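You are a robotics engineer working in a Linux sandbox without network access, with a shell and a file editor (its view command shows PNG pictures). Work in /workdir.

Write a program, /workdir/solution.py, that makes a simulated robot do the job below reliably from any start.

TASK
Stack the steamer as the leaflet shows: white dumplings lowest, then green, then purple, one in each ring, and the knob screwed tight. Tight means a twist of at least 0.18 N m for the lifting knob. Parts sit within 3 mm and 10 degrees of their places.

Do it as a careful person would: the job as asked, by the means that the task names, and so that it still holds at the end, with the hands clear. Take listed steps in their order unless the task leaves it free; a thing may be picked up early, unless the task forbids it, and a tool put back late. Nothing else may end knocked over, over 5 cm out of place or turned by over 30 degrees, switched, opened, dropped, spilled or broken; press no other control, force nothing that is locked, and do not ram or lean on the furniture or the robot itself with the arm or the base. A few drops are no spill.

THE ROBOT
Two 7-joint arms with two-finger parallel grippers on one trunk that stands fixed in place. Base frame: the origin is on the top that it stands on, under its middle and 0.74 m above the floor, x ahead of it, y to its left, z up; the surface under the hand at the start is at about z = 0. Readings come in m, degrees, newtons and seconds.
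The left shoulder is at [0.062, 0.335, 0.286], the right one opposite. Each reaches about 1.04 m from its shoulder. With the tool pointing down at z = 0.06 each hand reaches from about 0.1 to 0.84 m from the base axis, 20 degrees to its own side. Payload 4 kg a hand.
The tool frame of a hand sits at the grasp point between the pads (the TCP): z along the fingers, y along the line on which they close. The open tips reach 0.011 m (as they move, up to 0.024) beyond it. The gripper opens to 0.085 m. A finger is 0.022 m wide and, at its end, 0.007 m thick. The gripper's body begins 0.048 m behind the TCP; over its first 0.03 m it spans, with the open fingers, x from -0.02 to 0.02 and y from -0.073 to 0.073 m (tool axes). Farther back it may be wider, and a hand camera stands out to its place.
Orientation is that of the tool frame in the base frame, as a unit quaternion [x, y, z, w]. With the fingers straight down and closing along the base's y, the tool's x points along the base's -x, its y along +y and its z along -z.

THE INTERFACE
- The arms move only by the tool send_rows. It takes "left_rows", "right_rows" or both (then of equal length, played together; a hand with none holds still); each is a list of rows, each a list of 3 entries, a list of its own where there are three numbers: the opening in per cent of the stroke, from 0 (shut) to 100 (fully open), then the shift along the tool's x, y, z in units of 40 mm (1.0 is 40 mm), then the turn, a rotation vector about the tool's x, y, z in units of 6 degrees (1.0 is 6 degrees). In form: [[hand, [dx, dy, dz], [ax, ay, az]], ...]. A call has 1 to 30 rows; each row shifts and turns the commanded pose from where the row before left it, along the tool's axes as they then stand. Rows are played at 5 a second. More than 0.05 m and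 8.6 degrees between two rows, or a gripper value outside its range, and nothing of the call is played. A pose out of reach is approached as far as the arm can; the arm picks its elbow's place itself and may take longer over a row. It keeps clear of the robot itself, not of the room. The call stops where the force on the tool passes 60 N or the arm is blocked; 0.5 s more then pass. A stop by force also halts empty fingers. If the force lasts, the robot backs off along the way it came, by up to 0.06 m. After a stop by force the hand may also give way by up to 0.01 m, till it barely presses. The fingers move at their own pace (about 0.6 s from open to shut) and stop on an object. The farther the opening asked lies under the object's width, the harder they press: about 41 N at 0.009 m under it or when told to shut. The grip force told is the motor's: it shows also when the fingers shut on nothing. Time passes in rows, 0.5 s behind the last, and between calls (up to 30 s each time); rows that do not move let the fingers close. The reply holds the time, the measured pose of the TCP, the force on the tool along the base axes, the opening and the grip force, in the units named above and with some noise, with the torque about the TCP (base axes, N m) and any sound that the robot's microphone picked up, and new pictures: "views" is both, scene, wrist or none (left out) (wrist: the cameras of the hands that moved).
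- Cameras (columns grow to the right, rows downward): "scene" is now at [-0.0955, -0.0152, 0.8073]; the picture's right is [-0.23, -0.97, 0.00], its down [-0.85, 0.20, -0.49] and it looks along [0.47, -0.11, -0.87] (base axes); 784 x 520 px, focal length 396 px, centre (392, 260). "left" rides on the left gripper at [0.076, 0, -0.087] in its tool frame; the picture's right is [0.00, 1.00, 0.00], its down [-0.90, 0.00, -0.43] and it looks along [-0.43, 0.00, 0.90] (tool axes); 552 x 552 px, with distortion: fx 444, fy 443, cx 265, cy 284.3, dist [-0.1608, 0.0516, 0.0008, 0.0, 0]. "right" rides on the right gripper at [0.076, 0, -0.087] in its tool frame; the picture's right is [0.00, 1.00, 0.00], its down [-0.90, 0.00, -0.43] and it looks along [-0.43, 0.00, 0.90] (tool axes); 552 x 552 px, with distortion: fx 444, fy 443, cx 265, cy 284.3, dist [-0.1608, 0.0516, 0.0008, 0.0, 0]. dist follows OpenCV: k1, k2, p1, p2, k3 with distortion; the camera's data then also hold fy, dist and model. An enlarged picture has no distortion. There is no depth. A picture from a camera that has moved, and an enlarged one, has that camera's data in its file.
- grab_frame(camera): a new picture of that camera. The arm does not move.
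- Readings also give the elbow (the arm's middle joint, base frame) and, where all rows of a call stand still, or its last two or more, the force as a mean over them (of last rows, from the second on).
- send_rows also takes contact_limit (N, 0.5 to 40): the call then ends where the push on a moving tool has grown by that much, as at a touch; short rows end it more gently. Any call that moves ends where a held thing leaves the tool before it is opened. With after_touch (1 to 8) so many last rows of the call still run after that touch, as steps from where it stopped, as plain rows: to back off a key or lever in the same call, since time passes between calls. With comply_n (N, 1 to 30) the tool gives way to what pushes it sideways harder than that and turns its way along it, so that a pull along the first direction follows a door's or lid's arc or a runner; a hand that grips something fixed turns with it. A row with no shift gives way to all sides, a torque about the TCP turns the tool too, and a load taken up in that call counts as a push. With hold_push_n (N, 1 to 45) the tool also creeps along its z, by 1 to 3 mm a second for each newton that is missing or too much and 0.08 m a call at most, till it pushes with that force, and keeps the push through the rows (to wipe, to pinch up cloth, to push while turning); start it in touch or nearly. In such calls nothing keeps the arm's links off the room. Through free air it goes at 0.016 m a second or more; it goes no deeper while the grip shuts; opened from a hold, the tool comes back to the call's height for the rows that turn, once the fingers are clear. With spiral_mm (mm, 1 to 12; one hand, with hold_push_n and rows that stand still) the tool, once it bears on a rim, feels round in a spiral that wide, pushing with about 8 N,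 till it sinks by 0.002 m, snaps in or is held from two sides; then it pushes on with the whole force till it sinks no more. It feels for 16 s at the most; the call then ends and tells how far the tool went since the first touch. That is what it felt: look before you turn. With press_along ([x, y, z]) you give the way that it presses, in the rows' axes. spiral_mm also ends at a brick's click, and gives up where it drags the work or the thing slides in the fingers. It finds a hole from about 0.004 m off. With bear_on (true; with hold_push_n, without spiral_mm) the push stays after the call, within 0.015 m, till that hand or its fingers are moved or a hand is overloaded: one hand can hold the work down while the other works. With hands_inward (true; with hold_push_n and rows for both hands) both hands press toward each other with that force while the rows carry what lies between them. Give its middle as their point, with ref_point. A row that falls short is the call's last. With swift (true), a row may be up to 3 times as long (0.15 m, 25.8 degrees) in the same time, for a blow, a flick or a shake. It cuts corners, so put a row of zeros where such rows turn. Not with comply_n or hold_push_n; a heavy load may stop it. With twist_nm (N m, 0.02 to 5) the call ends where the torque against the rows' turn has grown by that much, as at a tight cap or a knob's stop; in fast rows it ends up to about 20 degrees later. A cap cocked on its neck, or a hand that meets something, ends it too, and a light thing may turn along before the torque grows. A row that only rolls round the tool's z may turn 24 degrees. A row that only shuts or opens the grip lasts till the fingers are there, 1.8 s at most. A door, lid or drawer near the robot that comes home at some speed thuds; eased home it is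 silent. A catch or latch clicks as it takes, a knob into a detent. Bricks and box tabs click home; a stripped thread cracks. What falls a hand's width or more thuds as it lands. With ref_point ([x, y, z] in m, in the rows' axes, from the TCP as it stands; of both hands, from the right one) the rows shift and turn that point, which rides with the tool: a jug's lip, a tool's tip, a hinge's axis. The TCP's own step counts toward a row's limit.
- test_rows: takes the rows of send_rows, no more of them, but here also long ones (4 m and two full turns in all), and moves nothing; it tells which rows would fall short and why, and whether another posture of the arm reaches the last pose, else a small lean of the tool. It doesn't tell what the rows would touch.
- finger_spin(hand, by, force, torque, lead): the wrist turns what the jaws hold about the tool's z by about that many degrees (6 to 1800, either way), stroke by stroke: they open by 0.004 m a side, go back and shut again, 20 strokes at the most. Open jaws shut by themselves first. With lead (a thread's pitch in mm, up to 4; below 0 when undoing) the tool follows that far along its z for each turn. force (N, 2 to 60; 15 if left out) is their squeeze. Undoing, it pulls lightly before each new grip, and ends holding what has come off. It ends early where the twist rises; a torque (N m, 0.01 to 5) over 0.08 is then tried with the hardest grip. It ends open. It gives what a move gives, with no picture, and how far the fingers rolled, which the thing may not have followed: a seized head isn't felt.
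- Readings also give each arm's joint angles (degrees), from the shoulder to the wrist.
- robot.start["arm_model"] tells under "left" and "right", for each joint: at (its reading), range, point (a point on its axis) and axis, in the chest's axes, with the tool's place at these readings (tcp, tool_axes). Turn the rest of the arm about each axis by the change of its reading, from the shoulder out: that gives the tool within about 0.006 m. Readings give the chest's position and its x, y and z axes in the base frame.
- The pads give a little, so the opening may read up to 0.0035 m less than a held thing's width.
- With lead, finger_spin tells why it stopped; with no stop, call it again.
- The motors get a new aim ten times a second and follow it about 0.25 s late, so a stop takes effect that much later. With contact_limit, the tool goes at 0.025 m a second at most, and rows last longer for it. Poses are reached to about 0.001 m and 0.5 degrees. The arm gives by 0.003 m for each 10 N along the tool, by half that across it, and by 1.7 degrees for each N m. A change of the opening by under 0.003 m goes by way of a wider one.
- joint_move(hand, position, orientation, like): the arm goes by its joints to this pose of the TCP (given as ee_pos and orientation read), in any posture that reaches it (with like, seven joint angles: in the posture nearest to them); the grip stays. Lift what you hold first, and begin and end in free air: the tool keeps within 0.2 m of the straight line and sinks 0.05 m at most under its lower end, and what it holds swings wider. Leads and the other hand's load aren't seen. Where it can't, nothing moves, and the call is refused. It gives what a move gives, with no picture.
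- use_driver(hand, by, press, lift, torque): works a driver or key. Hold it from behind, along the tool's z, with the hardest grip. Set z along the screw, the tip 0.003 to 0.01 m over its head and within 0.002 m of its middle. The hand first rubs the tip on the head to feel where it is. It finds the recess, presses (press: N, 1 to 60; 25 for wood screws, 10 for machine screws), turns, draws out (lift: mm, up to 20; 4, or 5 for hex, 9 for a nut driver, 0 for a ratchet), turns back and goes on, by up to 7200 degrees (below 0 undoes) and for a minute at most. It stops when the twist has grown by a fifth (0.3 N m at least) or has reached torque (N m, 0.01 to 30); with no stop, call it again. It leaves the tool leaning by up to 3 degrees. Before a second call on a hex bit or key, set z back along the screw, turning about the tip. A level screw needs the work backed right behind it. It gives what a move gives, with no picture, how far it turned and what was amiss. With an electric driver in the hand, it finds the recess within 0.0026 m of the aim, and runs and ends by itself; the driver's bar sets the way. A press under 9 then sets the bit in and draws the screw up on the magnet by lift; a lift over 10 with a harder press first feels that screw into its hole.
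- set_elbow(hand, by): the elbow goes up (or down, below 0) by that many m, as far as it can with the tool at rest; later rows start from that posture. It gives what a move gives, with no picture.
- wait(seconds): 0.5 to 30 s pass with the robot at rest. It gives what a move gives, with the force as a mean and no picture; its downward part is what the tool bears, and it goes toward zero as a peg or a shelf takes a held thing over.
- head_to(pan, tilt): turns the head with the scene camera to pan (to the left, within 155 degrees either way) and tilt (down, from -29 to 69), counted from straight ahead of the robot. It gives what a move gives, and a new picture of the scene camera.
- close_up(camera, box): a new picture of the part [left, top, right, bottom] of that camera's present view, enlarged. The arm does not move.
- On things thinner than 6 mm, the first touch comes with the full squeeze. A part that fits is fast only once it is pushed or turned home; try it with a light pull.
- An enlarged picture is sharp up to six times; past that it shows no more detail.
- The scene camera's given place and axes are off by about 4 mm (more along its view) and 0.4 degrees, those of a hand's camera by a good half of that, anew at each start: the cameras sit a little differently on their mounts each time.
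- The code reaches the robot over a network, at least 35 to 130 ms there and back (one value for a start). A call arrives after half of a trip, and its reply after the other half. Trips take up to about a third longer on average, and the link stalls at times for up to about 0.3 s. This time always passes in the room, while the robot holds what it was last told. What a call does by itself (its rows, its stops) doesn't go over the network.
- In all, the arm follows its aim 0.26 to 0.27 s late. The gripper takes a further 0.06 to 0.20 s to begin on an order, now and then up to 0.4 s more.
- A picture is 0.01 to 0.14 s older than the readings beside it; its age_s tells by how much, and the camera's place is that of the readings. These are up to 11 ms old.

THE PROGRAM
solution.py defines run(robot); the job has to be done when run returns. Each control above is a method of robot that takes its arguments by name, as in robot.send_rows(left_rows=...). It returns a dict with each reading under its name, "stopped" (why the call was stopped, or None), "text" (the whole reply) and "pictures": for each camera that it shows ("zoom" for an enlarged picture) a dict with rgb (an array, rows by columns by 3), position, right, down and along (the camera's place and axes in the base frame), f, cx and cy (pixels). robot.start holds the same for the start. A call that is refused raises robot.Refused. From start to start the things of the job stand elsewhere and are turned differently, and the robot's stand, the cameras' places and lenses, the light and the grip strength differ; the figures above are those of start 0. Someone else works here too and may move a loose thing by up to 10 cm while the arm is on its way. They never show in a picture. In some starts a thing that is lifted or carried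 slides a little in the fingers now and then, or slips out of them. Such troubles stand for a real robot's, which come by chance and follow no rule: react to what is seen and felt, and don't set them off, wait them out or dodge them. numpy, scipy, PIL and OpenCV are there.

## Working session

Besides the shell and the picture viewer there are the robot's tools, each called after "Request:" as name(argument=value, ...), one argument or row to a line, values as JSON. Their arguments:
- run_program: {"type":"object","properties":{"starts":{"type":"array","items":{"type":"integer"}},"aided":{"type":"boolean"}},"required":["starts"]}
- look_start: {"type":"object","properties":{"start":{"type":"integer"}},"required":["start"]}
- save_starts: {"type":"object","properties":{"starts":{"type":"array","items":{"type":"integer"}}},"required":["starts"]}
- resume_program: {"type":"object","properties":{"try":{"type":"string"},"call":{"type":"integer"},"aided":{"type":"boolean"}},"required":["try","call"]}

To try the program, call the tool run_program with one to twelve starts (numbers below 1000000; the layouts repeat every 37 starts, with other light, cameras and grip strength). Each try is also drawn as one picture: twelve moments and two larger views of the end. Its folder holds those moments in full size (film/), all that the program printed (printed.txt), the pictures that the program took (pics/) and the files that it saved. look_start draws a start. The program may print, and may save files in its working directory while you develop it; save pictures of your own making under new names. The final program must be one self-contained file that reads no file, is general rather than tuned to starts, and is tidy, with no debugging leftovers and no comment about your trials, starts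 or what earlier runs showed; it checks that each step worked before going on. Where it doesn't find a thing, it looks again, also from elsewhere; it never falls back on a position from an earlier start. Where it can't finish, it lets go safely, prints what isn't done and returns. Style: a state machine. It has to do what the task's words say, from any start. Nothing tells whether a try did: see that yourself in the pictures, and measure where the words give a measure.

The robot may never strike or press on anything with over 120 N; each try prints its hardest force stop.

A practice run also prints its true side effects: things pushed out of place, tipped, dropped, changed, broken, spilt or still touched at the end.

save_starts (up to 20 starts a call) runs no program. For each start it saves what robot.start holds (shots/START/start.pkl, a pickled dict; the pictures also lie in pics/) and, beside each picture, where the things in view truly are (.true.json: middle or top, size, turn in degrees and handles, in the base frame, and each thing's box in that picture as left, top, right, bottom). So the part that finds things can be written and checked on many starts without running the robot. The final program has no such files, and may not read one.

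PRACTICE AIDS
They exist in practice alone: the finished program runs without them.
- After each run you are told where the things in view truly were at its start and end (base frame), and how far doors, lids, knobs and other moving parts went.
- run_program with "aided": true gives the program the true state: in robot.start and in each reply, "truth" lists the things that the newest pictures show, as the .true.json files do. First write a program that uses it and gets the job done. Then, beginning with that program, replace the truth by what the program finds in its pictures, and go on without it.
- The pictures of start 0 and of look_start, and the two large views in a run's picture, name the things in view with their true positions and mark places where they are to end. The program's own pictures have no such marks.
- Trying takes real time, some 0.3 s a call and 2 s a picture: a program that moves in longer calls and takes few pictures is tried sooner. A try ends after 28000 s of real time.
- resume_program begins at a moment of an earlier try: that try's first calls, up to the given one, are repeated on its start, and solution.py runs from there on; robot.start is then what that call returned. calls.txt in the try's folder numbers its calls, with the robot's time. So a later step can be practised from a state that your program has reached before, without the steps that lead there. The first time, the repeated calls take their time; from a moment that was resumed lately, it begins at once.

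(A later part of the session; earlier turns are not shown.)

```bash
cd /workdir; cat src/6_body.py src/7_bench.py
```

```text
# ---------------------------------------------------------------- the robot

class Slipped(Exception):
    """The held part has left the fingers."""


class Hindered(Exception):
    """A move ended short of its goal."""


class Hand:
    """One arm with its gripper and camera, and the pose that it was last told to take."""

    def __init__(self, body, name):
        self.body = body
        self.name = name
        self.arm = Arm(body.robot.start, name)
        self.opening = STROKE
        self.rest = self.arm.rest_posture(0)
        self.parked = False
        self.calibrated = False
        self.aim_at(*self.frame)

    def reading(self, what):
        return np.array(self.body.readings[f"{self.name}_{what}"])

    @property
    def frame(self):
        return self.reading("ee_pos"), Rotation.from_quat(self.reading("orientation")).as_matrix()

    @property
    def pose(self):
        return pose_of(*self.frame)

    @property
    def joints(self):
        return np.radians(self.reading("joint angles"))

    def spheres(self):
        points = self.arm.forward(self.joints[None])[2][0]
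        return np.vstack([placed_spheres(hand_spheres(float(self.reading("opening"))), *self.frame),
                          self.arm.link_spheres(points)])

    def aim_at(self, position, axes):
        self.aim_position, self.aim_axes = np.array(position), axes

    def correct_aim(self):
        """Draw the remembered pose towards the measured one, which scatters round the true one."""
        position, axes = self.frame
        turn = Rotation.from_matrix(axes @ self.aim_axes.T).as_rotvec()
        if np.linalg.norm(position - self.aim_position) > 0.005 or np.linalg.norm(turn) > 0.025:
            self.aim_at(position, axes)
        else:
            self.aim_at(self.aim_position + 0.4 * (position - self.aim_position),
                        Rotation.from_rotvec(0.2 * turn).as_matrix() @ self.aim_axes)

    def sampled(self, legs, speed):
        """The poses, one for each row, that lead along the legs and ease in and out of each."""
        start, result = pose_of(self.aim_position, self.aim_axes), []
        for leg in legs:
            leg = np.array(leg, float).reshape(-1, 5)
            leg[:, 3] -= 360 * np.round((leg[0, 3] - start[3]) / 360)
            way = np.append(0, route_length(start, leg))
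            if way[-1] < 0.02 and len(legs) > 1:
                continue
            full_rows = way[-1] * 0.2 / speed
            shares = np.ones(int(np.ceil(full_rows + 1)) if full_rows > 0.5 else 1)
            shares[[0, -1]] = 0.5
            stops = np.cumsum(shares) / shares.sum() * way[-1]
            result.extend(np.column_stack([np.interp(stops, way, column) for column in np.vstack([start, leg]).T]))
            start = leg[-1]
        return result

    def rows_through(self, poses):
        position, axes, rows = self.aim_position, self.aim_axes, []
        for pose in poses:
            goal = tool_axes(pose)
            turn = Rotation.from_matrix(axes.T @ goal).as_rotvec(degrees=True)
            rows.append([100 * self.opening / STROKE, ((pose[:3] - position) @ axes / 0.04).tolist(),
                         (turn / 6).tolist()])
            position, axes = pose[:3], goal
        return rows

    def send(self, rows, **options):
        reply = self.body.call("send_rows", **{f"{self.name}_rows": rows}, **options)
        self.parked = False
        return reply["stopped"] or ("out of reach" if "out of reach" in reply["text"] else None)

    def move(self, *legs, speed=0.2, touch=None):
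        """Go along the legs.  With `touch` (N), stop at a contact and return whether there was one."""
        poses = self.sampled(legs, speed)
        options = {} if touch is None else {"contact_limit": touch}
        for first in range(0, len(poses), 30):
            part = poses[first:first + 30]
            stopped = self.send(self.rows_through(part), **options)
            if stopped:
                self.aim_at(*self.frame)
                if "left the tool" in stopped:
                    raise Slipped
                if touch is None or "as much as was asked" not in stopped:
                    raise Hindered(stopped)
                return True
            self.aim_at(part[-1][:3], tool_axes(part[-1]))
            self.correct_aim()
        return False

    def settle(self, pose, within=0.0006):
        """Go to a pose nearby, and again while the hand is off to the side."""
        for _ in range(4):
            self.move(pose, speed=0.08)
            if apart(self.pose, pose) < within:
                break

    def feel_down(self, pose, force, beyond=0.003):
        """Lower the hand to a little under a pose, slowly at the end.

        Returns how far over that pose it met something, or None.
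        """
        near = shifted(pose, 0.005 * UP)
        touched = self.aim_position[2] > near[2] + 0.001 and self.move(near, speed=0.025, touch=force)
        touched = touched or self.move(shifted(pose, -beyond * UP), speed=0.007, touch=force)
        over = self.pose[2] - pose[2]
        return over if touched or over > 0.0025 - beyond else None

    def in_reach(self, *legs):
        """Whether the robot itself expects to get through these legs."""
        poses = self.sampled(legs, 0.2)
        poses = poses[(len(poses) - 1) % (1 + len(poses) // 30)::1 + len(poses) // 30]
        return not poses or "fall short" not in self.body.call(
            "test_rows", **{f"{self.name}_rows": self.rows_through(poses)})["text"]

    def grip(self, opening):
        """Set the fingers, and return how far apart they end."""
        self.opening = opening
        self.send(self.still_rows(1))
        return float(self.reading("opening"))

    def still_rows(self, count, turn=0.0):
        return [[100 * self.opening / STROKE, [0, 0, 0], [0, 0, turn / count / 6]]] * count

    def roll(self, angle, step, **options):
        """Turn about the tool's z, by at most `step` a row.  Returns whether the twist ended it."""
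        stopped = self.send(self.still_rows(max(int(np.ceil(abs(angle) / step)), 1), angle), **options)
        self.aim_at(*self.frame)
        if stopped in (None, "out of reach"):
            return False
        if "torque grew" not in stopped:
            raise Hindered(stopped)
        return True

    def feel_round(self, force, width):
        """Push down, feeling round in a spiral till the held part sinks."""
        self.send(self.still_rows(1), hold_push_n=force, spiral_mm=width / MM,
                  press_along=(-UP @ self.aim_axes).tolist())
        self.aim_at(*self.frame)

    def room_to_roll(self):
        """How far the joints let the tool turn clockwise and anticlockwise, after a move."""
        return np.abs(self.body.readings.get(f"{self.name} joints allow a turn about the tool's z of", (150, 150)))

    def swing_to(self, joints):
        tcp, tool = (part[0] for part in self.arm.forward(joints[None])[:2])
        reply = self.body.call("joint_move", hand=self.name, position=tcp.tolist(),
                               orientation=Rotation.from_matrix(tool).as_quat().tolist(),
                               like=np.degrees(joints).tolist())
        self.parked = False
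        self.aim_at(tcp, tool)
        self.correct_aim()
        if reply["stopped"]:
            raise Hindered(reply["stopped"])


class Body:
    """The robot: its newest readings, its hands, and what is known of its cameras."""

    def __init__(self, robot):
        self.robot = robot
        self.readings = robot.start
        self.hands = [Hand(self, name) for name in HANDS]
        self.mounts = {camera: np.zeros(6) for camera in ("scene", *HANDS)}
        self.tints = {camera: np.zeros(3) for camera in ("scene", *HANDS)}

    def call(self, control, **arguments):
        reply = getattr(self.robot, control)(**arguments)
        if "left_ee_pos" in reply:
            self.readings = reply
        return reply

    def other(self, hand):
        return self.hands[1 - self.hands.index(hand)]

    def spheres(self):
        return np.vstack([TRUNK, *(part for hand in self.hands for part in (hand.arm.pillar, hand.spheres()))])

    def view(self, camera, picture, blinds=(), robot=None):
        return View(picture, self.mounts[camera], self.tints[camera],
                    self.spheres() if robot is None else robot, blinds)

    def look(self, hand, blinds=()):
        """A new view from a hand.  Its camera's place is reckoned from the TCP, by which the hand is led."""
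        picture = self.call("grab_frame", camera=hand.name)["pictures"][hand.name]
        position, axes = hand.frame
        return self.view(hand.name, {**picture, "position": position + axes @ CAMERA_PLACE}, blinds)

    def turn_head(self, pan, tilt, blinds=()):
        return self.view("scene", self.call("head_to", pan=pan, tilt=tilt)["pictures"]["scene"], blinds)

    def enlarge(self, camera, view, points):
        """An enlarged view of the part of `view` that holds these points, or `view` if they are outside."""
        pixels = view.project(points)
        half = np.max(np.ptp(pixels, axis=0) / view.size) * view.size / 2
        half = np.clip(half, view.size / 12, view.size / 2 - 1)
        middle = (pixels.min(0) + pixels.max(0)) / 2
        if (middle < 0).any() or (middle > view.size).any():
            return view
        middle = np.clip(middle, half, view.size - half)
        box = [int(round(edge)) for edge in (*(middle - half), *(middle + half))]
        picture = self.call("close_up", camera=camera, box=box)["pictures"]["zoom"]
        return self.view(camera, {**picture, "position": view.picture["position"]}, view.blinds)


# ---------------------------------------------------------------- what is known of the table

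SEEN = 0.45                 # the share of a part's outline that has to fit where it is expected
RING_SLACK = 0.0022         # how far a dumpling may be seen from the middle of its ring
KEPT_SLACK = 0.0028         # the same for one that has already passed
ELBOW_ROOM = 0.106          # nearer to the rod, a part may be out of reach once the stack is tall


def circle_round(centre, radius):
    return centre + radius * heading(np.arange(0.0, 360.0, 15.0))


def seat_height(kind, tier):
    """The height of a part's base in the finished stack."""
    plate = COLLAR_TOP + tier * TIER
    return plate + (PLATE_SKIN if kind in DUMPLINGS else HUB_HEIGHT if kind is SLEEVE else 0.0)


class Bench:
    """The room, the stand, the parts that are stacked on it and those that still lie about."""

    def __init__(self, room):
        self.room = room
        self.stand = None
        self.stacked = []
        self.loose = []
        self.dropped = set()    # the kinds of which a part may have fallen over

    def of_kind(self, kind):
        """The loose parts of a kind, without those that the fingers keep missing."""
        return [thing for thing in self.loose if thing.kind is kind and thing.misses < 3]

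    def crowding(self, next_kind):
        """The small parts for later steps that stand too near the stack."""
        return [thing for kind in SMALL if kind is not next_kind for thing in self.of_kind(kind)
                if PLATE.radius < apart(thing.at, self.stand.at) < ELBOW_ROOM and not thing.doubtful]

    def still_loose(self, kind):
        return kind.count - sum(thing.kind is kind for thing in self.stacked)

    def steps_left(self):
        return [(kind, tier) for number, (kind, tier) in enumerate(STEPS)
                if sum(later is kind for later, _ in STEPS[number:]) <= self.still_loose(kind)]

    @property
    def tiers(self):
        return PLATE.count - self.still_loose(PLATE)

    @property
    def top_plate(self):
        return next((thing for thing in reversed(self.stacked) if thing.kind is PLATE), None)

    def rings(self):
        plate = self.top_plate
        return plate.at + RING_CIRCLE * heading(plate.yaw + np.arange(0, 360, 90)) + PLATE_SKIN * UP

    def top_dumplings(self):
        return [thing for thing in self.stacked
                if thing.kind in DUMPLINGS and thing.at[2] > self.top_plate.at[2]]

    def free_rings(self):
        return np.array([ring for ring in self.rings()
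                         if all(apart(ring, thing.at) > 0.02 for thing in self.top_dumplings())])

    def on_stand(self, point):
        return self.stand is not None and apart(point, self.stand.at) < PLATE.radius

    def spot_under(self, point):
        """Where a part would rest that came down at this place."""
        floor = self.room.floor(point)
        if self.on_stand(point):
            floor = STAND.height if self.top_plate is None else self.top_plate.at[2] + PLATE_SKIN
        return np.array([*point[:2], floor])

    def let_lie(self, kind, point, yaw):
        """Note a part that has left the fingers over this place, unless it may have gone down the rod."""
        if kind in DUMPLINGS or not self.on_stand(point):
            self.loose.append(Thing(kind, self.spot_under(point), yaw, doubtful=kind in self.dropped))

    def strike_off(self, *things):
        self.loose = [thing for thing in self.loose if thing not in things]

    def top_plate_seen(self, fit):
        """Carry the stack along to where its top plate is seen."""
        plate = self.top_plate
        middle, turn = plate.at * [1, 1, 0], wrap(fit.yaw - plate.yaw, 90)
        for thing in (self.stand, *self.stacked):
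            thing.at = fit.at * [1, 1, 0] + about_z(turn) @ (thing.at - middle)
            thing.yaw += turn
        self.stand.at = plate.at * [1, 1, 0]

    def dumplings_shown(self, view):
        """The bases of the dumplings that a view from above shows on the top plate.

        In the plate's glare a white one has hardly any outline, but still covers its ring's holes.
        """
        kind, rings = DUMPLINGS[self.tiers - 1], self.rings()
        holes = np.array([holes_shown(view, ring, self.top_plate.yaw) for ring in rings])
        between = rings.mean(0) + (rings - rings.mean(0)) @ about_z(45).T
        fits = [fit_outline(view, kind, near, span=0.02) for near in (*rings, *between)]
        bases = []
        for base, fit, _ in sorted(fits, key=lambda found: -found[1]):
            if fit > SEEN and all(apart(base, other) > 1.5 * kind.radius for other in (*bases, *rings[holes > 0.95])):
                bases.append(base)
        for ring in rings[holes < 0.4]:
            if all(apart(ring, base) > kind.radius for base in bases):
                base, fit, _ = fit_outline(view, kind, ring, span=0.006)
                bases.append(base if fit > 0.23 else ring)
        return bases

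    def read_top_tier(self, view):
        """List what a view from above shows on the top plate and the rod; a dumpling off its ring counts as loose."""
        tier, passed = self.tiers - 1, self.top_dumplings()
        self.stacked = [thing for thing in self.stacked if thing.at[2] <= self.top_plate.at[2]]
        self.strike_off(*(thing for thing in self.loose if self.on_stand(thing.at) and not thing.may_lie))
        fallen = [thing for thing in self.loose if self.on_stand(thing.at)]
        for base in self.dumplings_shown(view):
            known = any(apart(base, thing.at) < 0.003 for thing in passed)
            if known or all(apart(base, thing.at) > 0.03 for thing in fallen):
                in_ring = apart(base, self.rings()).min() < (KEPT_SLACK if known else RING_SLACK)
                (self.stacked if in_ring else self.loose).append(Thing(DUMPLINGS[tier], base))
        rod, fit, _ = fit_outline(view, ROD_END, self.stand.at, span=0.003)
        if fit > 0.7 and apart(rod, self.stand.at) < 0.0025:
            self.stand.at = rod
        sleeve = Thing(SLEEVE, self.stand.at + seat_height(SLEEVE, tier) * UP)
        knob = Thing(KNOB, self.stand.at + KNOB_LOOSE * UP)
        if colour_shares(view, KNOB, knob.at)[0] > 0.6:
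            self.stacked += [sleeve, knob]
        elif fit_outline(view, SLEEVE, sleeve.at, span=0.003)[1] > 0.6:
            self.stacked.append(sleeve)

    def blinds(self, stack=True):
        """The leaflet, whose print looks like parts, and the stack, whose parts are not loose."""
        blinds = [self.room.leaflet.face()]
        if stack and self.stand is not None:
            top = STAND.height if self.top_plate is None else self.top_plate.at[2] + PLATE_SKIN
            rim = circle_round(self.stand.at, STAND.radius + 0.002)
            blinds.append(np.vstack([rim, rim + top * UP]))
            rod = circle_round(self.stand.at, 0.008)
            blinds.append(np.vstack([rod, rod + ROD_TOP * UP]))
            for thing in self.stacked[-5:]:
                if thing.kind is not PLATE:
                    rim = circle_round(thing.at, thing.kind.radius + 0.002)
                    blinds.append(np.vstack([rim, rim + thing.kind.height * UP]))
        return blinds

    def obstacles(self, without=None, rod=True):
        balls, drums = [], []
        if self.stand is not None:
            top = STAND.height if self.top_plate is None else self.top_plate.at[2] - 0.002
            drums += [(*self.stand.at[:2], STAND.radius, 0, top), (*self.stand.at[:2], 0.012, 0, COLLAR_TOP - 0.004)]
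            drums += [(*self.stand.at[:2], 0.0057, 0, ROD_TOP)] if rod else []
        for thing in self.loose + (self.top_dumplings() if self.top_plate else []):
            x, y, z = thing.at
            if thing is without:
                continue
            if thing.may_lie:
                balls.append((x, y, z + 0.015, 0.021))
            elif thing.kind in DUMPLINGS:
                balls.append((x, y, z + 0.0105, 0.02))
            elif thing.kind is PLATE:
                drums += [(x, y, PLATE.radius, 0, z + 0.006), (x, y, 0.011, 0, z + HUB_HEIGHT)]
            else:
                drums.append((x, y, thing.kind.radius, 0, z + thing.kind.height))
        return Obstacles(balls, drums)

    def take_in(self, view, centre, half_size, sure=True):
        """Bring the small loose parts up to date from a view.  Returns those that it shows.

        Only a `sure` view moves known parts and drops those whose places it shows empty.
        """
        self.strike_off(*(thing for thing in self.loose if not self.still_loose(thing.kind)))
        shown = []
        for kind in filter(self.still_loose, SMALL):
            known = [thing for thing in self.loose if thing.kind is kind]
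            for thing in known if sure else []:
                if view.sample(view.clear, circle_round(thing.at + 0.015 * UP, kind.radius)).mean() > 0.4:
                    seen = fit_small(view, thing)
                    if seen.fit > SEEN and seen.face > (0.3 if seen.fit > 0.55 else 0.5):
                        thing.at = self.spot_under(seen.at)
                        shown.append(thing)
            for found in find_small(view, self, kind, centre, half_size):
                if (any(apart(found.at, plate.at) < PLATE.radius for plate in self.of_kind(PLATE))
                        or Obstacles(view.robot).gap(np.append(found.at, 0.0)[None])[0] < 0.005):
                    continue
                same = min((thing for thing in known if apart(thing.at, found.at) < 0.02),
                           key=lambda thing: apart(thing.at, found.at), default=found)
                if same is found:
                    self.loose.append(found)
                elif sure and same not in shown:
                    same.at, same.doubtful = found.at, found.doubtful
                shown.append(same)
            for thing in known if sure else []:
                rim = circle_round(thing.at + 0.015 * UP, kind.radius + 0.01)
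                if thing not in shown and view.sample(view.clear, rim).mean() > 0.9:
                    if colour_shares(view, kind, thing.at)[0] < 0.3:
                        self.strike_off(thing)
        return shown

    def free_spots(self, kind):
        """Places in the middle of the table with room round them, best first."""
        middle = np.array([0.3, self.stand.at[1] / 2, 0.0])
        spots = level_grid(middle, 0.25, 0.02).reshape(-1, 3)
        probes = np.column_stack([spots + 0.002 * UP, np.full(len(spots), kind.radius)])[:, None]
        room = np.minimum.reduce([
            self.obstacles().gap(probes), Obstacles(boxes=self.room.rims()).gap(probes) + 0.025,
            Obstacles(balls=TRUNK, boxes=self.room.furniture()).gap(probes) - 0.04])
        order = np.argsort(apart(spots, middle) - 4 * np.minimum(room, 0.06))
        chosen = []
        for spot in spots[order[(room[order] > 0.032) & (apart(spots[order], self.stand.at) > ELBOW_ROOM + 0.015)]]:
            if len(chosen) < 6 and all(apart(spot, other) > 0.05 for other in chosen):
                chosen.append(self.spot_under(spot))
        return np.array(chosen)
```

```bash
cd /workdir; sed -n 1,420p src/8_job.py
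```

```text
# ---------------------------------------------------------------- the job

GOOD_COST = 4.5             # a route that costs less is taken without looking further
REST_COST = 2.5             # of going by way of the rest posture
ASIDE_COST = 11.0           # of first moving a part to a free spot
RUN_DOWN_NM = 0.11          # the twist that ends the knob's free run
SNUG_NM = 0.22
TIGHT_NM = (0.31, 0.40)     # with a weak and with a strong grip; well over the 0.18 N m asked
SETTLING = 0.0009           # a dumpling ends this far beyond its aim, seen from the hand


class State(Enum):
    LOOK_ROUND = auto()
    FIND_STAND = auto()
    CALIBRATE = auto()
    MEASURE_ROD = auto()
    TAKE_STOCK = auto()
    SEARCH = auto()
    EXAMINE = auto()
    CHOOSE = auto()
    APPROACH = auto()
    GRASP = auto()
    CARRY = auto()
    SET_IN_RING = auto()
    THREAD_ON = auto()
    SET_KNOB = auto()
    SCREW_TIGHT = auto()
    PUT_ASIDE = auto()
    INSPECT = auto()
    RECOVER = auto()
    GIVE_UP = auto()
    FINISH = auto()


class CannotFinish(Exception):
    """The job cannot go on; the argument says why."""


@dataclass
class Pick:
    """A plan to fetch one part: `aside` if it first has to be moved to a better place, and there
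    righted by a `swing` of the hand if it has fallen over."""

    cost: float
    hand: Hand
    thing: Thing
    route: Route
    from_rest: bool
    aside: bool
    swing: float


class Job:
    """The state machine.  Each state is the method of its name and returns the next state."""

    def __init__(self, robot):
        self.body = Body(robot)
        self.bench = None
        self.survey = []        # the scene views taken with both arms at rest
        self.landmarks = {}     # for each disc: the scene picture and the pixel that show its middle
        self.measured = set()   # the discs that a calibrated hand has seen
        self.tries = {}
        self.refused = []       # grips that did not work out
        self.pick = None
        self.hold = None
        self.goal = None        # the pose that stands the held part in its place
        self.hint = None        # where a missing part was last
        self.tight = False
        self.reason = ""

    def run(self, state=State.LOOK_ROUND):
        while state is not None:
            try:
                state = getattr(self, state.name.lower())()
            except (Slipped, Hindered, self.body.robot.Refused) as trouble:
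                self.reason = str(trouble) or "a part slipped"
                state = State.RECOVER
            except CannotFinish as trouble:
                self.reason, state = str(trouble), State.GIVE_UP

    def attempt(self, what, most):
        """Count a try at something within the present step, and give up after `most` of them."""
        key = what, len(self.bench.stacked) if self.bench else 0
        self.tries[key] = self.tries.get(key, 0) + 1
        if self.tries[key] > most:
            raise CannotFinish(f"could not {what}")
        return self.tries[key]

    @property
    def step(self):
        return self.bench.steps_left()[0]

    @property
    def hand(self):
        return self.pick.hand

    # -- moving an empty hand

    def planner(self, hand, without=None, other_at_rest=True):
        other = self.body.other(hand)
        spheres = other.arm.spheres(other.rest, STROKE) if other_at_rest else other.spheres()
        return Planner(hand.arm, self.bench.room, self.bench.obstacles(without),
                       np.vstack([TRUNK, other.arm.pillar, spheres]))

    def park(self, hand):
        if hand.parked:
            return
        planner = self.planner(hand, other_at_rest=False)
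        routes = planner.routes(hand.joints, hand.pose, hand.arm.pose_at(hand.rest)[None],
                                (TRAVEL_HEIGHT, 0.35), hand.opening)
        if routes and hand.in_reach(*routes[0].legs):
            hand.move(*routes[0].legs)
        else:
            lifts = planner.lifts(hand.joints, hand.pose)
            hand.move(next(filter(hand.in_reach, lifts), lifts[0]))
        if np.degrees(np.abs(hand.joints - hand.rest).max()) > 12:
            hand.swing_to(hand.rest)
        hand.parked = True

    def park_both(self):
        for hand in sorted(self.body.hands, key=lambda hand: -abs(hand.pose[1])):
            self.park(hand)

    def starts(self, hand):
        """Where a hand's next route may begin, as (from rest, joints, pose)."""
        ready = hand.arm.ready_posture()
        return ([] if hand.parked else [(False, hand.joints, hand.pose)]) + [(True, ready, hand.arm.pose_at(ready))]

    def go_and_look(self, hands, goals, sight=np.zeros((0, 4)), extra=0.0):
        """Take the best of these hands to the best of the goals.  Returns that hand, or None."""
        for _ in range(5):
            options = []
            for hand in hands:
                for from_rest, joints, pose in self.starts(hand):
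                    routes = self.planner(hand).routes(
                        joints, pose, goals, (0.0, TRAVEL_HEIGHT, 0.33), STROKE,
                        lambda ends: [Leg(ends[:, None], STROKE, True, sight)], extra=extra + self.refusals(goals))
                    detour = REST_COST * (from_rest and not hand.parked)
                    options += [(route.cost + detour, hand, from_rest, route) for route in routes]
                    if routes and routes[0].cost < GOOD_COST:
                        break
            if not options:
                break
            _, hand, from_rest, route = min(options, key=lambda option: option[0])
            self.set_out(hand, from_rest, STROKE)
            if hand.in_reach(*route.legs[:3]):
                hand.move(*route.legs[:3])
                return hand
            self.refused.append(goals[route.choice])
        return None

    def views_round(self, point, blinds):
        """Yield up to three slanting views of a point, each from another side."""
        goals = looking_at(point, *(np.ravel(part) for part in np.meshgrid(AZIMUTHS, (-20, 65))), 0.2)
        sides = bearing(goals[:, :3] + tool_axes(goals) @ CAMERA_PLACE - point)
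        extra = np.zeros(len(goals))
        for _ in range(3):
            hand = self.go_and_look(self.ready_hands(point), goals, sight_line(0.15), extra)
            if hand is None:
                return
            view = self.body.look(hand, blinds)
            extra[np.abs(wrap(sides - bearing(view.position - point))) < 55] = np.inf
            yield view

    def set_out(self, hand, from_rest, opening):
        self.park(self.body.other(hand))
        if from_rest:
            self.park(hand)
            hand.swing_to(hand.arm.ready_posture())
        hand.opening = opening

    def ready_hands(self, place):
        """The hands with a calibrated camera, the handiest for that place first."""
        return sorted((hand for hand in self.body.hands if hand.calibrated),
                      key=lambda hand: apart(hand.arm.foot, place) + 0.15 * hand.parked)

    # -- getting to know the room

    def look_round(self):
        """Find the room's bounds, fold both arms away and photograph the table."""
        body = self.body
        views = [body.turn_head(pan, 62) for pan in (-22, 22)]
        ahead = level_grid(np.array([0.35, 0.0, 0.0]), 0.35, 0.005).reshape(-1, 3)
        body.tints["scene"] = wood_tint(views[0], ahead)
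        self.bench = Bench(TableMap([body.view("scene", view.picture) for view in views]).room())
        furniture = Obstacles(boxes=self.bench.room.furniture())
        for hand in body.hands:
            postures = [hand.arm.rest_posture(outward) for outward in (30, 20, 10, 0, -10)]
            hand.rest = max(postures, key=lambda joints: min(
                furniture.gap(hand.arm.spheres(joints, STROKE)[None, :-13])[0], 0.05))
        self.park_both()
        table = level_grid(np.array([0.25, 0.0, 0.0]), 0.7, 0.005).reshape(-1, 3)
        for hand in body.hands:
            body.tints[hand.name] = wood_tint(body.look(hand), table[self.bench.room.on_table(table)])
        return State.FIND_STAND

    def scene_views(self, sway=0):
        """The whole table through the scene camera: each half, and that half enlarged."""
        room, views = self.bench.room, []
        for pan, edge in ((-22, room.right), (22, room.left)):
            view = self.body.turn_head(pan + sway, 62, self.bench.blinds())
            half = np.array([(x, y, 0.015) for x in (0.04, room.back - 0.08) for y in (-0.06 * np.sign(edge), edge)])
            views += [self.body.enlarge("scene", view, half), view]
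        return views

    def find_stand(self):
        """Tell the plates from the stand's foot by their steam holes."""
        bench = self.bench
        again = self.attempt("find the stand and a plate", 5)
        self.park_both()
        bench.stand, bench.loose, self.landmarks, self.measured = None, [], {}, set()
        self.survey = self.scene_views(sway=(0, -15, 12, -7, 6)[again - 1])
        bare = []
        for middle in TableMap(self.survey).discs(bench.room):
            middle = bench.spot_under(middle)
            view = self.body.enlarge("scene", self.survey[-1], circle_round(middle, 0.09))
            plate = find_plate(view, middle, 0.02)
            if plate:
                thing = Thing(PLATE, plate.at, plate.yaw)
                bench.loose.append(thing)
            else:
                base, fit, _ = fit_outline(view, STAND, middle * [1, 1, 0], span=0.02)
                thing = Thing(STAND, base)
                bare.append((fit, thing))
            self.landmarks[thing] = view.picture, view.project(thing.at[None])
        if not bare or not bench.loose or (len(bare) > 1 and again < 3):
            return State.FIND_STAND
        bench.stand = max(bare, key=lambda entry: entry[0])[1]
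        return State.CALIBRATE

    def calibrate(self):
        """Find how a hand's camera sits on its mount, from several views of one plate."""
        body, bench = self.body, self.bench
        again = self.attempt("calibrate a hand's camera", 5)
        plates = [Thing(PLATE, bench.top_plate.at)] if bench.top_plate else bench.of_kind(PLATE)
        hands = [hand for hand in body.hands if not (hand.calibrated and bench.top_plate)]
        hand, plate = min(product(hands, plates), key=lambda pair: abs(apart(pair[0].arm.foot, pair[1].at) - 0.42))
        sightings, azimuths = [], []
        for tilt in (CAMERA_LEAN, 50, 0, 35, 12):
            same = np.array([sum(abs(wrap(azimuth - used)) < 50 for used in azimuths) for azimuth in AZIMUTHS])
            goals = looking_at(plate.at, AZIMUTHS, tilt, 0.24 + 0.03 * (again % 3))
            if not self.go_and_look([hand], goals, extra=np.where(same, np.inf, 0.0)):
                continue
            view = body.look(hand)
            fit = find_plate(view, plate.at, 0.11, free=True, least=40)
            if fit and all(apart(fit.at, earlier.at) < 0.015 for _, earlier in sightings):
                sightings.append((view, fit))
                azimuths.append(hand.pose[3])
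                plate.at = np.append(fit.at[:2], plate.at[2])
            if len(sightings) == 3:
                break
        if len(sightings) < 2:
            return State.CALIBRATE if bench.top_plate else State.FIND_STAND
        mount, miss = calibrate_mount(sightings, plate.at[2])
        if miss > 3.5:
            return State.CALIBRATE
        body.mounts[hand.name], hand.calibrated = mount, True
        if bench.top_plate:
            return State.INSPECT
        for thing, (view, _) in product(plates, reversed(sightings)):
            fit = find_plate(body.view(hand.name, view.picture), thing.at, 0.025)
            if fit:
                thing.at, thing.yaw = fit.at, thing.yaw + wrap(fit.yaw - thing.yaw, 90)
                self.measured.add(thing)
        return State.MEASURE_ROD

    def look_down_on_rod(self):
        """A view of the stand from straight over it, and the hand that took it."""
        stand = self.bench.stand
        goals = looking_at(stand.at + ROD_TOP * UP, AZIMUTHS, CAMERA_LEAN, 0.15)
        hand = self.go_and_look(self.ready_hands(stand.at), goals)
        if hand is None:
            raise CannotFinish("could not get a hand over the stand")
        return self.body.look(hand, self.bench.blinds(stack=False)), hand

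    def measure_rod(self):
        """Find the bare rod's place by the stand's foot, and its yaw by its square section."""
        stand = self.bench.stand
        self.attempt("find the rod", 6)
        view, hand = self.look_down_on_rod()
        base, fit, _ = fit_outline(view, STAND, stand.at, span=0.03)
        if fit < 0.5:
            discs = [disc for disc in TableMap([view]).discs(self.bench.room)
                     if apart(disc, stand.at) < 0.13 and not find_plate(view, disc, 0.02)]
            if not discs:
                return State.FIND_STAND
            stand.at = discs[0]
            return State.MEASURE_ROD
        stand.at = base
        if apart(view.position, base) > 0.02:
            return State.MEASURE_ROD
        hand.move(shifted(hand.pose, (base - view.position) * [1, 1, 0]), speed=0.08)
        top = circle_round(base + ROD_SHOULDER * UP, 0.015)
        middle, yaw, clearness = fit_rod(self.body.enlarge(hand.name, self.body.look(hand), top), base)
        if clearness < 0.35 or apart(middle, base) > 0.002:
            return State.MEASURE_ROD
        stand.at, stand.yaw = middle, yaw
        self.measured.add(stand)
        return State.TAKE_STOCK if self.landmarks else State.CHOOSE

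    def take_stock(self):
        """Align the scene camera with what the hand has measured, and list the parts."""
        body, bench = self.body, self.bench
        body.mounts["scene"] = align_mount([(*mark, thing.at) for thing, mark in self.landmarks.items()
                                            if thing in self.measured])
        for thing, (picture, pixel) in self.landmarks.items():
            if thing not in self.measured:
                thing.at = body.view("scene", picture).on_plane(pixel, thing.at)[0]
        self.landmarks = {}
        bench.room = TableMap([body.view("scene", view.picture, robot=view.robot) for view in self.survey]).room()
        for view in self.survey[::2]:
            bench.take_in(body.view("scene", view.picture, bench.blinds(), view.robot),
                          np.array([0.35, 0.0, 0.0]), 0.85, sure=False)
        return State.CHOOSE

    def search(self):
        """Look for the parts of the next kind: with the head, then with a hand where the head cannot see."""
        body, bench = self.body, self.bench
        kind = self.step[0]
        again = self.attempt(f"find a {kind.name}", 5)
        if again > 1 and kind.leans:
            bench.dropped.add(kind)
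        if again == 4:
            bench.strike_off(*(thing for thing in bench.loose if thing.kind is kind))
        cells = level_grid(np.array([0.35, 0.0, 0.015]), 0.85, 0.02).reshape(-1, 3)
        solid = Obstacles(np.vstack([TRUNK, *(hand.arm.pillar for hand in body.hands)]),
                          [(*bench.stand.at[:2], STAND.radius, 0, 1)], bench.room.furniture())
        cells = cells[bench.room.on_table(cells)]
        cells = cells[solid.gap(np.column_stack([cells, np.zeros(len(cells))])[:, None]) > 0.01]

        def still_unseen(camera, view, centre, half_size):
            if kind is PLATE:
                self.spot_plates(view)
            bench.take_in(view, centre, half_size, sure=camera != "scene")
            around = np.stack([cells + 0.02 * heading(angle) for angle in (0, 90, 180, 270)])
            return cells[view.sample(view.clear, around).min(0) < 0.5]

        if again % 2:
            for view in self.scene_views()[::2]:
                cells = still_unseen("scene", view, np.array([0.35, 0.0, 0.0]), 0.85)
        hint = bench.stand.at if self.hint is None else self.hint
        for _ in range(10):
            if len(bench.of_kind(kind)) >= (1 if again == 1 else bench.still_loose(kind)) or not len(cells):
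                break
            crowd = (apart(cells[:, None], cells[None]) < 0.12).sum(1)
            spot = cells[np.argmax(np.minimum(crowd, 40) / 40 - 2 * apart(cells, hint))]
            azimuth, tilt = (np.ravel(part) for part in np.meshgrid(AZIMUTHS[::2], (CAMERA_LEAN, 0, 50)))
            hand = self.go_and_look(self.ready_hands(spot), looking_at(spot, azimuth, tilt, 0.38),
                                    sight_line(0.33), extra=np.abs(tilt - CAMERA_LEAN) / 25)
            cells = cells[apart(cells, spot) > 0.04]
            if hand:
                cells = still_unseen(hand.name, body.look(hand, bench.blinds()), spot, 0.3)
        return State.CHOOSE

    def spot_plates(self, view):
        bench = self.bench
        for middle in TableMap([view]).discs(bench.room):
            if all(apart(middle, thing.at) > 0.1 for thing in (bench.stand, *bench.of_kind(PLATE))):
                bench.loose.append(Thing(PLATE, bench.spot_under(middle)))

    def examine(self):
        """See from several sides whether a part that may have fallen stands upright, or else how it lies."""
        bench = self.bench
        self.attempt("see how a dropped part lies", 14)
        thing = min((thing for thing in bench.of_kind(self.step[0]) if thing.doubtful),
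                    key=lambda thing: apart(thing.at, bench.stand.at))
        on_stand, views, fit = bench.on_stand(thing.at), [], 0.0
        for view in self.views_round(thing.at + 0.012 * UP, bench.blinds(stack=not on_stand)):
            if views or on_stand or thing in bench.take_in(view, thing.at, 0.16):
                views.append(view)
            elif thing not in bench.loose:
                break
        if views:
            thing.at, thing.lean, thing.yaw, fit = how_it_rests(views, thing)
        if fit > (0.6 if thing.kind is SLEEVE else SEEN):
            thing.doubtful = False
        else:
            bench.strike_off(thing)
        return State.INSPECT if on_stand else State.CHOOSE

    # -- fetching a part

    def choose(self):
        """Settle which part comes next, and which hand fetches it in what way."""
        bench = self.bench
        if not bench.steps_left():
            return State.FINISH if self.tight else State.SCREW_TIGHT
        if bench.top_plate and not all(hand.calibrated for hand in self.body.hands):
            return State.CALIBRATE
        kind = self.step[0]
        if self.best_pick(bench.crowding(kind), aside_only=True):
            self.attempt("make room round the stand", 8)
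            return State.APPROACH
        things = sorted(bench.of_kind(kind), key=lambda thing: apart(thing.at, bench.stand.at))
        if not things:
            return State.SEARCH
        if all(thing.doubtful for thing in things) or (things[0].doubtful and bench.on_stand(things[0].at)):
            return State.EXAMINE
        self.attempt(f"put on the next {kind.name}", 16)
        things = [thing for thing in things if not thing.doubtful]
        if self.best_pick(things):
            return State.APPROACH
        self.attempt(f"find a clear way to a {kind.name}", 2)
        bench.strike_off(*things)
        return State.SEARCH

    def best_pick(self, things, aside_only=False):
        """Settle on a way to fetch one of these parts.  Returns whether there is any."""
        picks = []
        for aside, thing in product((False, True), things):
            if aside or not (aside_only or thing.lean):
                for hand in self.ready_hands(thing.at):
                    for start in self.starts(hand):
                        if all(pick.cost > GOOD_COST + ASIDE_COST * aside for pick in picks):
                            picks += self.plan_pick(hand, thing, start, aside)
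        self.pick = min(picks, key=lambda pick: pick.cost, default=None)
        return bool(picks)

    def plan_pick(self, hand, thing, start, aside):
```

```bash
cd /workdir; sed -n 421,810p src/8_job.py
```

```text
        """The best way (as a list of one, or of none) to grip a part so that it can also be delivered."""
        kind = thing.kind
        ways = ways_to_grip(thing, aside)
        grips = np.array([usual_hold(kind, tilt, thing.lean).poses(thing.at, azimuth) for azimuth, tilt in ways[:, :2]])
        extra = ways[:, 3] + self.refusals(grips) + 3 * thing.misses
        from_rest, joints, pose = start
        planner = self.planner(hand, without=thing)
        best = []
        for route in planner.routes(joints, pose, hover_over(grips), (0.0, TRAVEL_HEIGHT), kind.gap,
                                    lambda hovers: descent(kind, hovers), extra=extra, keep=8):
            if best and best[0].cost < route.cost + 2:
                break
            grip, swing = route.legs[-1][-1], ways[route.choice, 2]
            hold = usual_hold(kind, grip[4], thing.lean, grip[3] - thing.yaw).righted(thing.lean, swing)
            carry = self.plan_carry(planner, route.joints, grip, hold, aside)
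            cost = (route.cost + REST_COST * (from_rest and not hand.parked) + ASIDE_COST * aside
                    + (carry.cost if carry else np.inf))
            if cost < (best[0].cost if best else np.inf):
                best = [Pick(cost, hand, thing, route, from_rest, aside, swing)]
        return best

    def plan_carry(self, planner, joints, pose, hold, aside):
        """The best route for a held part to just over its place, or None."""
        bench, kind = self.bench, hold.kind
        lift = pose[2] - hold.place(pose)[2]
        extra, stop_short = 0.0, 0.03
        if aside:
            spots = bench.free_spots(kind)
            if not len(spots):
                return None
            ends = np.vstack([hold.poses(spot, AZIMUTHS[::2]) for spot in spots])
            extra = np.repeat(0.4 * np.arange(len(spots)), len(AZIMUTHS[::2]))
            heights = (0.06, OVER_ROD)
        elif kind in DUMPLINGS:
            sways = np.array([-36, -18, 0, 18, 36])
            rings = bench.free_rings()
            ends = np.vstack([hold.poses(ring, bearing(ring - bench.stand.at) + sways) for ring in rings])
            extra = np.tile(0.01 * np.abs(sways), len(rings))
            heights = (rings[0, 2] + 0.055, OVER_ROD)
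        else:
            quarters = np.arange(0, 360, 90)
            azimuths = {PLATE: bench.stand.yaw + hold.turn + quarters, KNOB: AZIMUTHS,
                        SLEEVE: bench.stand.yaw + np.add.outer(quarters, (30, 45, 60)).ravel()}[kind]
            seat = KNOB_LOOSE if kind is KNOB else seat_height(*self.step)
            ends = hold.poses(bench.stand.at + seat * UP, azimuths)
            heights, stop_short = (OVER_ROD,), OVER_ROD - seat

        def then(goals):
            places = shifted(goals, -stop_short * UP)
            parts = bench.obstacles(rod=aside or kind in DUMPLINGS)
            return [Leg(straight(goals, places, 5), kind.width, True, parts=parts),
                    Leg(straight(places, withdrawal(places), 3), kind.gap, True, parts=parts)]

        routes = planner.routes(joints, pose, shifted(ends, stop_short * UP), lift + np.array(heights),
                                kind.width, then, hold.load(), extra + self.refusals(ends))
        return routes[0] if routes else None

    def refusals(self, poses):
        """The added cost of poses like those that did not work out."""
        return sum((10.0 * ((apart(poses, pose) < 0.03) & (np.abs(wrap(poses[:, 3] - pose[3])) < 20)
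                            & (np.abs(poses[:, 4] - pose[4]) < 5)) for pose in self.refused), 0.0)

    def sight(self, thing):
        """Look at a part with the picking hand, and say whether it is there and what is round it."""
        bench = self.bench
        on_stand = bench.on_stand(thing.at)
        view = self.body.look(self.hand, bench.blinds(stack=not on_stand))
        if on_stand:
            offset, axis = thing.kind.resting(thing.lean, thing.yaw)
            return fit_outline(view, thing.kind, thing.at + offset, axis, span=0.005)[1] > 0.25
        shown = bench.take_in(view, thing.at, 0.16)
        if thing.kind is not PLATE:
            return thing in shown
        fit = find_plate(view, thing.at, 0.03) or find_plate(view, thing.at, 0.11)
        if fit and bench.room.floor(fit.at) != thing.at[2]:
            fit = find_plate(view, bench.spot_under(fit.at), 0.01)
        if fit:
            thing.at, thing.yaw = fit.at, thing.yaw + wrap(fit.yaw - thing.yaw, 90)
        return fit is not None

    def still_there(self, thing):
        """Whether a part is seen about where it was thought to be.  One that is not seen is struck off."""
        at, yaw = thing.at, thing.yaw
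        if self.sight(thing):
            return apart(thing.at, at) < 0.006 and abs(thing.yaw - yaw) < 6 and not thing.doubtful
        self.hint = at
        self.bench.strike_off(thing)
        return False

    def approach(self):
        """Bring the open hand over the part."""
        pick, hand = self.pick, self.hand
        self.set_out(hand, pick.from_rest, pick.thing.kind.gap)
        if not hand.in_reach(*pick.route.legs):
            self.refused.append(pick.route.legs[-1][-1])
            return State.CHOOSE
        hand.move(*pick.route.legs[:3])
        return State.GRASP if self.still_there(pick.thing) else State.CHOOSE

    def grasp(self):
        """Look once more from close by, go down round the part and shut the fingers on it."""
        hand, thing = self.hand, self.pick.thing
        kind, (azimuth, tilt) = thing.kind, self.pick.route.legs[-1][-1, 3:]
        usual = usual_hold(kind, tilt, thing.lean)
        hand.move(shifted(usual.poses(thing.at, azimuth), 0.03 * UP), speed=0.12)
        if not self.still_there(thing):
            return State.CHOOSE
        grip = usual.poses(thing.at, azimuth)
        above = shifted(grip, 0.03 * UP)
        parts = self.bench.obstacles(without=thing)
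        way = straight(above, grip, 3)
        if parts.gap(placed_spheres(hand_spheres(kind.gap), way[:, :3], tool_axes(way))[None])[0] < -0.001:
            return State.CHOOSE
        hand.settle(above)
        met = hand.move(grip, speed=0.025, touch=5) and hand.pose[2] - grip[2] > 0.002
        if met or abs(hand.grip(kind.squeeze) - kind.width) > 0.0035:
            hand.grip(kind.gap)
            hand.move(above, speed=0.08)
            self.refused += [grip] if met else []
            thing.misses += 1
            thing.doubtful = kind in self.bench.dropped
            return State.CHOOSE
        position, axes = hand.frame
        hold = Hold(kind, (thing.at - position) @ axes * [1, 0, 1], hand.pose[4], hand.pose[3] - thing.yaw)
        self.hold, self.goal = hold.righted(thing.lean, self.pick.swing), grip
        self.bench.strike_off(thing)
        return State.CARRY

    def check_hold(self):
        if self.hand.reading("opening") < self.hold.kind.width - 0.0035:
            raise Slipped

    def carry(self):
        """Lift the part and take it to just over its place, or to a free spot if there is no way there."""
        hand, pick = self.hand, self.pick
        self.attempt("carry a part to its place", 15)
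        route = self.plan_carry(self.planner(hand), hand.joints, hand.pose, self.hold, pick.aside)
        if route is None:
            if np.linalg.norm((hand.pose - pick.route.legs[-1][-1])[:3]) < 0.015:
                self.refused.append(hand.pose)
                self.goal = hand.pose
                return State.PUT_ASIDE
            if pick.aside:
                raise CannotFinish(f"found no clear way with the {self.hold.kind.name}")
            pick.aside = True
            return State.CARRY
        self.goal = route.legs[3][-1]
        if not hand.in_reach(*route.legs):
            self.refused.append(self.goal)
            return State.CARRY
        hand.move(route.legs[0], speed=0.12)
        self.check_hold()
        hand.move(*route.legs[1:3])
        self.check_hold()
        if pick.aside:
            return State.PUT_ASIDE
        return {PLATE: State.THREAD_ON, SLEEVE: State.THREAD_ON, KNOB: State.SET_KNOB}.get(
            self.hold.kind, State.SET_IN_RING)

    # -- putting a part in its place

    def let_go(self):
        hand, kind = self.hand, self.hold.kind
        self.hold = None
        hand.grip(kind.gap)
        hand.move(withdrawal(hand.pose), speed=0.12)

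    def put_aside(self):
        """Stand the part on the table, to be gripped anew."""
        hand, hold = self.hand, self.hold
        hand.feel_down(self.goal, 3, beyond=0.006)
        self.bench.let_lie(hold.kind, hold.place(hand.pose), hand.pose[3] - hold.turn)
        self.refused.append(self.goal)
        self.let_go()
        return State.INSPECT

    def set_in_ring(self):
        """Find the ring once more and stand the dumpling in it."""
        hand, hold, bench = self.hand, self.hold, self.bench
        view, before = self.body.look(hand), bench.top_plate.at
        fit = find_plate(view, before, 0.015, least=14) or find_plate(view, before, 0.11, least=18)
        if fit:
            bench.top_plate_seen(fit)
        if apart(bench.top_plate.at, before) > 0.006:
            return State.CARRY
        ring = min(bench.free_rings(), key=lambda ring: apart(ring, hold.place(self.goal)))
        goal = hold.poses(ring + SETTLING * heading(self.goal[3]), self.goal[3])
        hand.settle(shifted(goal, 0.02 * UP))
        over = hand.feel_down(goal, 2.5, beyond=0.002)
        if over is not None and over > 0.009:
            self.pick.aside = True
            return State.CARRY
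        self.let_go()
        return State.INSPECT

    def see_held_plate(self):
        """Correct the hold by the held plate's steam holes."""
        hand, hold = self.hand, self.hold
        view, pose = self.body.look(hand), hand.pose
        leans = [tuple(np.radians(lean) * heading(pose[3] + 90)[:2]) for lean in (0, -6, 6, -12, 12)]
        fit = find_plate(view, hold.place(pose), 0.012, free=True, leans=leans, least=16)
        if fit:
            position, axes = hand.frame
            ahead = np.degrees(np.arcsin(fit.axes[:, 2] @ heading(pose[3])))
            self.hold = Hold(PLATE, (fit.at - position) @ axes, pose[4] + ahead,
                             hold.turn + wrap(pose[3] - fit.yaw - hold.turn, 90))
        return fit is not None

    def thread_on(self):
        """Lower a plate or a sleeve down the rod, feeling round where it meets the rod's end or a ledge."""
        hand, stand = self.hand, self.bench.stand
        azimuth, seat = self.goal[3], seat_height(*self.step)
        if self.hold.kind is PLATE:
            self.see_held_plate()
            azimuth += wrap(stand.yaw + self.hold.turn - azimuth, 90)
        hold, axis = self.hold, stand.at
        hand.settle(hold.poses(axis + (ROD_TOP + 0.012) * UP, azimuth))
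        for number, twist in enumerate((0, 0, 0, 0, 4, -4, 8, -8, 0)):
            goal = hold.poses(axis + seat * UP, azimuth + twist)
            if number:
                hand.move(at_height(goal, hand.pose[2] + 0.001), speed=0.03)
            over = hand.feel_down(goal, 6, beyond=0.008)
            if over is None:
                break
            if over < (0.012 if number else 0.003):
                self.let_go()
                return State.INSPECT
            if seat + over > ROD_SHOULDER - 0.008:
                hand.feel_round(5, 0.003)
                if hold.place(hand.pose)[2] > ROD_TOP - 0.006:
                    break
            axis = hold.place(hand.pose) * [1, 1, 0]
        return self.try_again()

    def try_again(self):
        """Lift the part off the rod and set it down, so that both can be measured anew."""
        hand = self.hand
        hand.move(shifted(hand.pose, (OVER_ROD - self.hold.place(hand.pose)[2]) * UP), speed=0.05)
        self.pick.aside = True
        return State.CARRY

    def set_knob(self):
        """Lower the knob over the rod's end, feeling round for it if need be."""
        hand = self.hand
        goal = self.hold.poses(self.bench.stand.at + KNOB_LOOSE * UP, self.goal[3])
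        hand.settle(shifted(goal, 0.018 * UP), within=0.0004)
        over = hand.feel_down(goal, 3, beyond=0.004)
        if over is not None and over > 0.002:
            hand.feel_round(5, 0.004)
        if over is None or abs(hand.pose[2] - goal[2]) > 0.0035:
            return self.try_again()
        self.let_go()
        return State.INSPECT

    def screw_tight(self):
        """Run the knob down its thread stroke by stroke, tighten it, and see that it sits on the sleeve."""
        stand, seat = self.bench.stand, seat_height(KNOB, 3)
        self.attempt("screw the knob tight", 4)
        grips = usual_hold(KNOB, 0).poses(stand.at + seat * UP, AZIMUTHS)
        hand = self.go_and_look(self.ready_hands(stand.at), shifted(grips, 0.04 * UP))
        if hand is None:
            raise CannotFinish("could not get a hand over the knob")
        if self.knob_height(hand) is None:
            return State.INSPECT
        hand.opening, stops, misses = KNOB.gap, 0, 0
        for _ in range(28):
            if self.turn_knob(hand, grips[0, :3], stops, misses):
                stops += 1
            else:
                stops, misses = 0, misses + (stops > 1)
            if stops == 5 or misses == 4:
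                break
        hand.settle(np.array([*grips[0, :3], hand.pose[3], 0.0]))
        height = self.knob_height(hand)
        self.tight = stops == 5 and height is not None and height < (seat + KNOB_LOOSE) / 2
        hand.move(withdrawal(hand.pose), speed=0.12)
        return State.INSPECT

    @staticmethod
    def turn_knob(hand, place, stops, misses):
        """One stroke from a fresh grip.  Returns whether the rising twist stopped it.

        Each stop in a row raises the twist that is asked for.  Each miss of the full twist, as
        when the pads slide, lowers that a little.  The push keeps the free stand from turning.
        """
        ahead, back = hand.room_to_roll()
        hand.roll(-np.clip(330 - ahead, 0, max(back - 30, 0)), 24)
        hand.settle(np.array([*place, hand.pose[3], 0.0]))
        try:
            if abs(hand.grip(KNOB.squeeze) - KNOB.width) > 0.0035:
                raise Hindered("the fingers missed the knob")
            squeeze = float(hand.reading("finger_force"))
            push = np.interp(squeeze, (20, 40), (6, 12))
            if not stops:
                stroke = np.clip(hand.room_to_roll()[0] - 90, 30, 240)
                return hand.roll(stroke, 12, hold_push_n=push, twist_nm=RUN_DOWN_NM)
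            full = np.interp(squeeze, (20, 40), TIGHT_NM) * 0.92 ** misses
            return hand.roll(40, 2, hold_push_n=push, twist_nm=SNUG_NM if stops == 1 else full)
        finally:
            hand.grip(KNOB.gap)
            hand.aim_at(*hand.frame)

    def knob_height(self, hand):
        """The height at which a hand over the rod sees the knob's base, or None if it is not there."""
        middle = self.bench.stand.at + (seat_height(KNOB, 3) + KNOB_LOOSE) / 2 * UP
        base, fit, _ = fit_outline(self.body.look(hand), KNOB, middle, ways=np.array([hand.frame[1][:, 1], UP]))
        return base[2] if fit > SEEN and apart(base, middle) < 0.003 and abs(base[2] - middle[2]) < 0.007 else None

    # -- checking

    def inspect(self):
        """Look down on the stack and list what is truly on its top tier, and what stands close by."""
        bench = self.bench
        self.attempt("make out the stack", 12)
        view, hand = self.look_down_on_rod()
        if bench.steps_left() and self.step[0] is PLATE:
            seat = bench.stand.at + seat_height(*self.step) * UP
            fit = find_plate(view, seat, 0.015, free=True, least=50)
            if fit and abs(fit.at[2] - seat[2]) < 0.003 and fit.lean < 4:
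                bench.stacked.append(Thing(PLATE, seat, fit.yaw))
        if bench.top_plate is None:
            return State.MEASURE_ROD
        before = bench.top_plate.at
        fit = find_plate(view, before, 0.015, least=12) or find_plate(view, before, 0.11, least=14)
        if fit is None:
            return State.INSPECT
        bench.top_plate_seen(fit)
        if apart(fit.at, view.position) > 0.02:
            return State.INSPECT
        bench.read_top_tier(view)
        bench.take_in(self.body.view(hand.name, view.picture, bench.blinds()), bench.stand.at, 0.12)
        return State.CHOOSE

    def recover(self):
        """After a slip or a stop: go on with what is still held, or else start afresh from the stack."""
        again = self.attempt("go on after a slip or a stop", 8)
        if self.bench is None or self.bench.stand not in self.measured:
            return State.FIND_STAND if self.bench else State.LOOK_ROUND
        if self.hold is not None:
            if abs(self.hand.reading("opening") - self.hold.kind.width) < 0.0035:
                self.refused.append(self.goal)
                return State.CARRY
            kind, self.hint = self.hold.kind, self.hold.place(self.hand.pose)
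            self.bench.dropped.update([kind] if kind.leans else [])
            self.bench.let_lie(kind, self.hint, self.hand.pose[3] - self.hold.turn)
            self.let_go()
        elif self.pick is not None:
            self.refused.append(self.pick.route.legs[-1][-1])
        if again > 1:
            self.park_both()
        return State.INSPECT

    def give_up(self):
        """Set down what is held, and end."""
        print(f"Stopped: {self.reason}.")
        if self.hold is not None:
            hand, hold, self.hold = self.hand, self.hold, None
            with suppress(Slipped, Hindered, self.body.robot.Refused):
                on_rod = apart(hold.place(hand.pose), self.bench.stand.at) < 0.006
                route = not on_rod and self.plan_carry(self.planner(hand), hand.joints, hand.pose, hold, aside=True)
                if route:
                    hand.move(*route.legs[:3])
                hand.feel_down(shifted(hand.pose, -hold.place(hand.pose)[2] * UP), 3)
            with suppress(Slipped, Hindered, self.body.robot.Refused):
                hand.grip(hold.kind.gap)
                hand.move(withdrawal(hand.pose), speed=0.12)
        return State.FINISH

    def finish(self):
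        """Take the hands away and say how far the job got."""
        left = self.bench.steps_left() if self.bench else STEPS
        for hand in self.body.hands if self.bench else ():
            with suppress(Slipped, Hindered, self.body.robot.Refused):
                self.park(hand)
        if left:
            print("Not done: " + ", ".join(kind.name for kind, _ in left) + ".")
        elif not self.tight:
            print("Not done: tightening the knob.")
        else:
            print("The steamer is stacked and its knob is tight.")


def run(robot):
    Job(robot).run()
```

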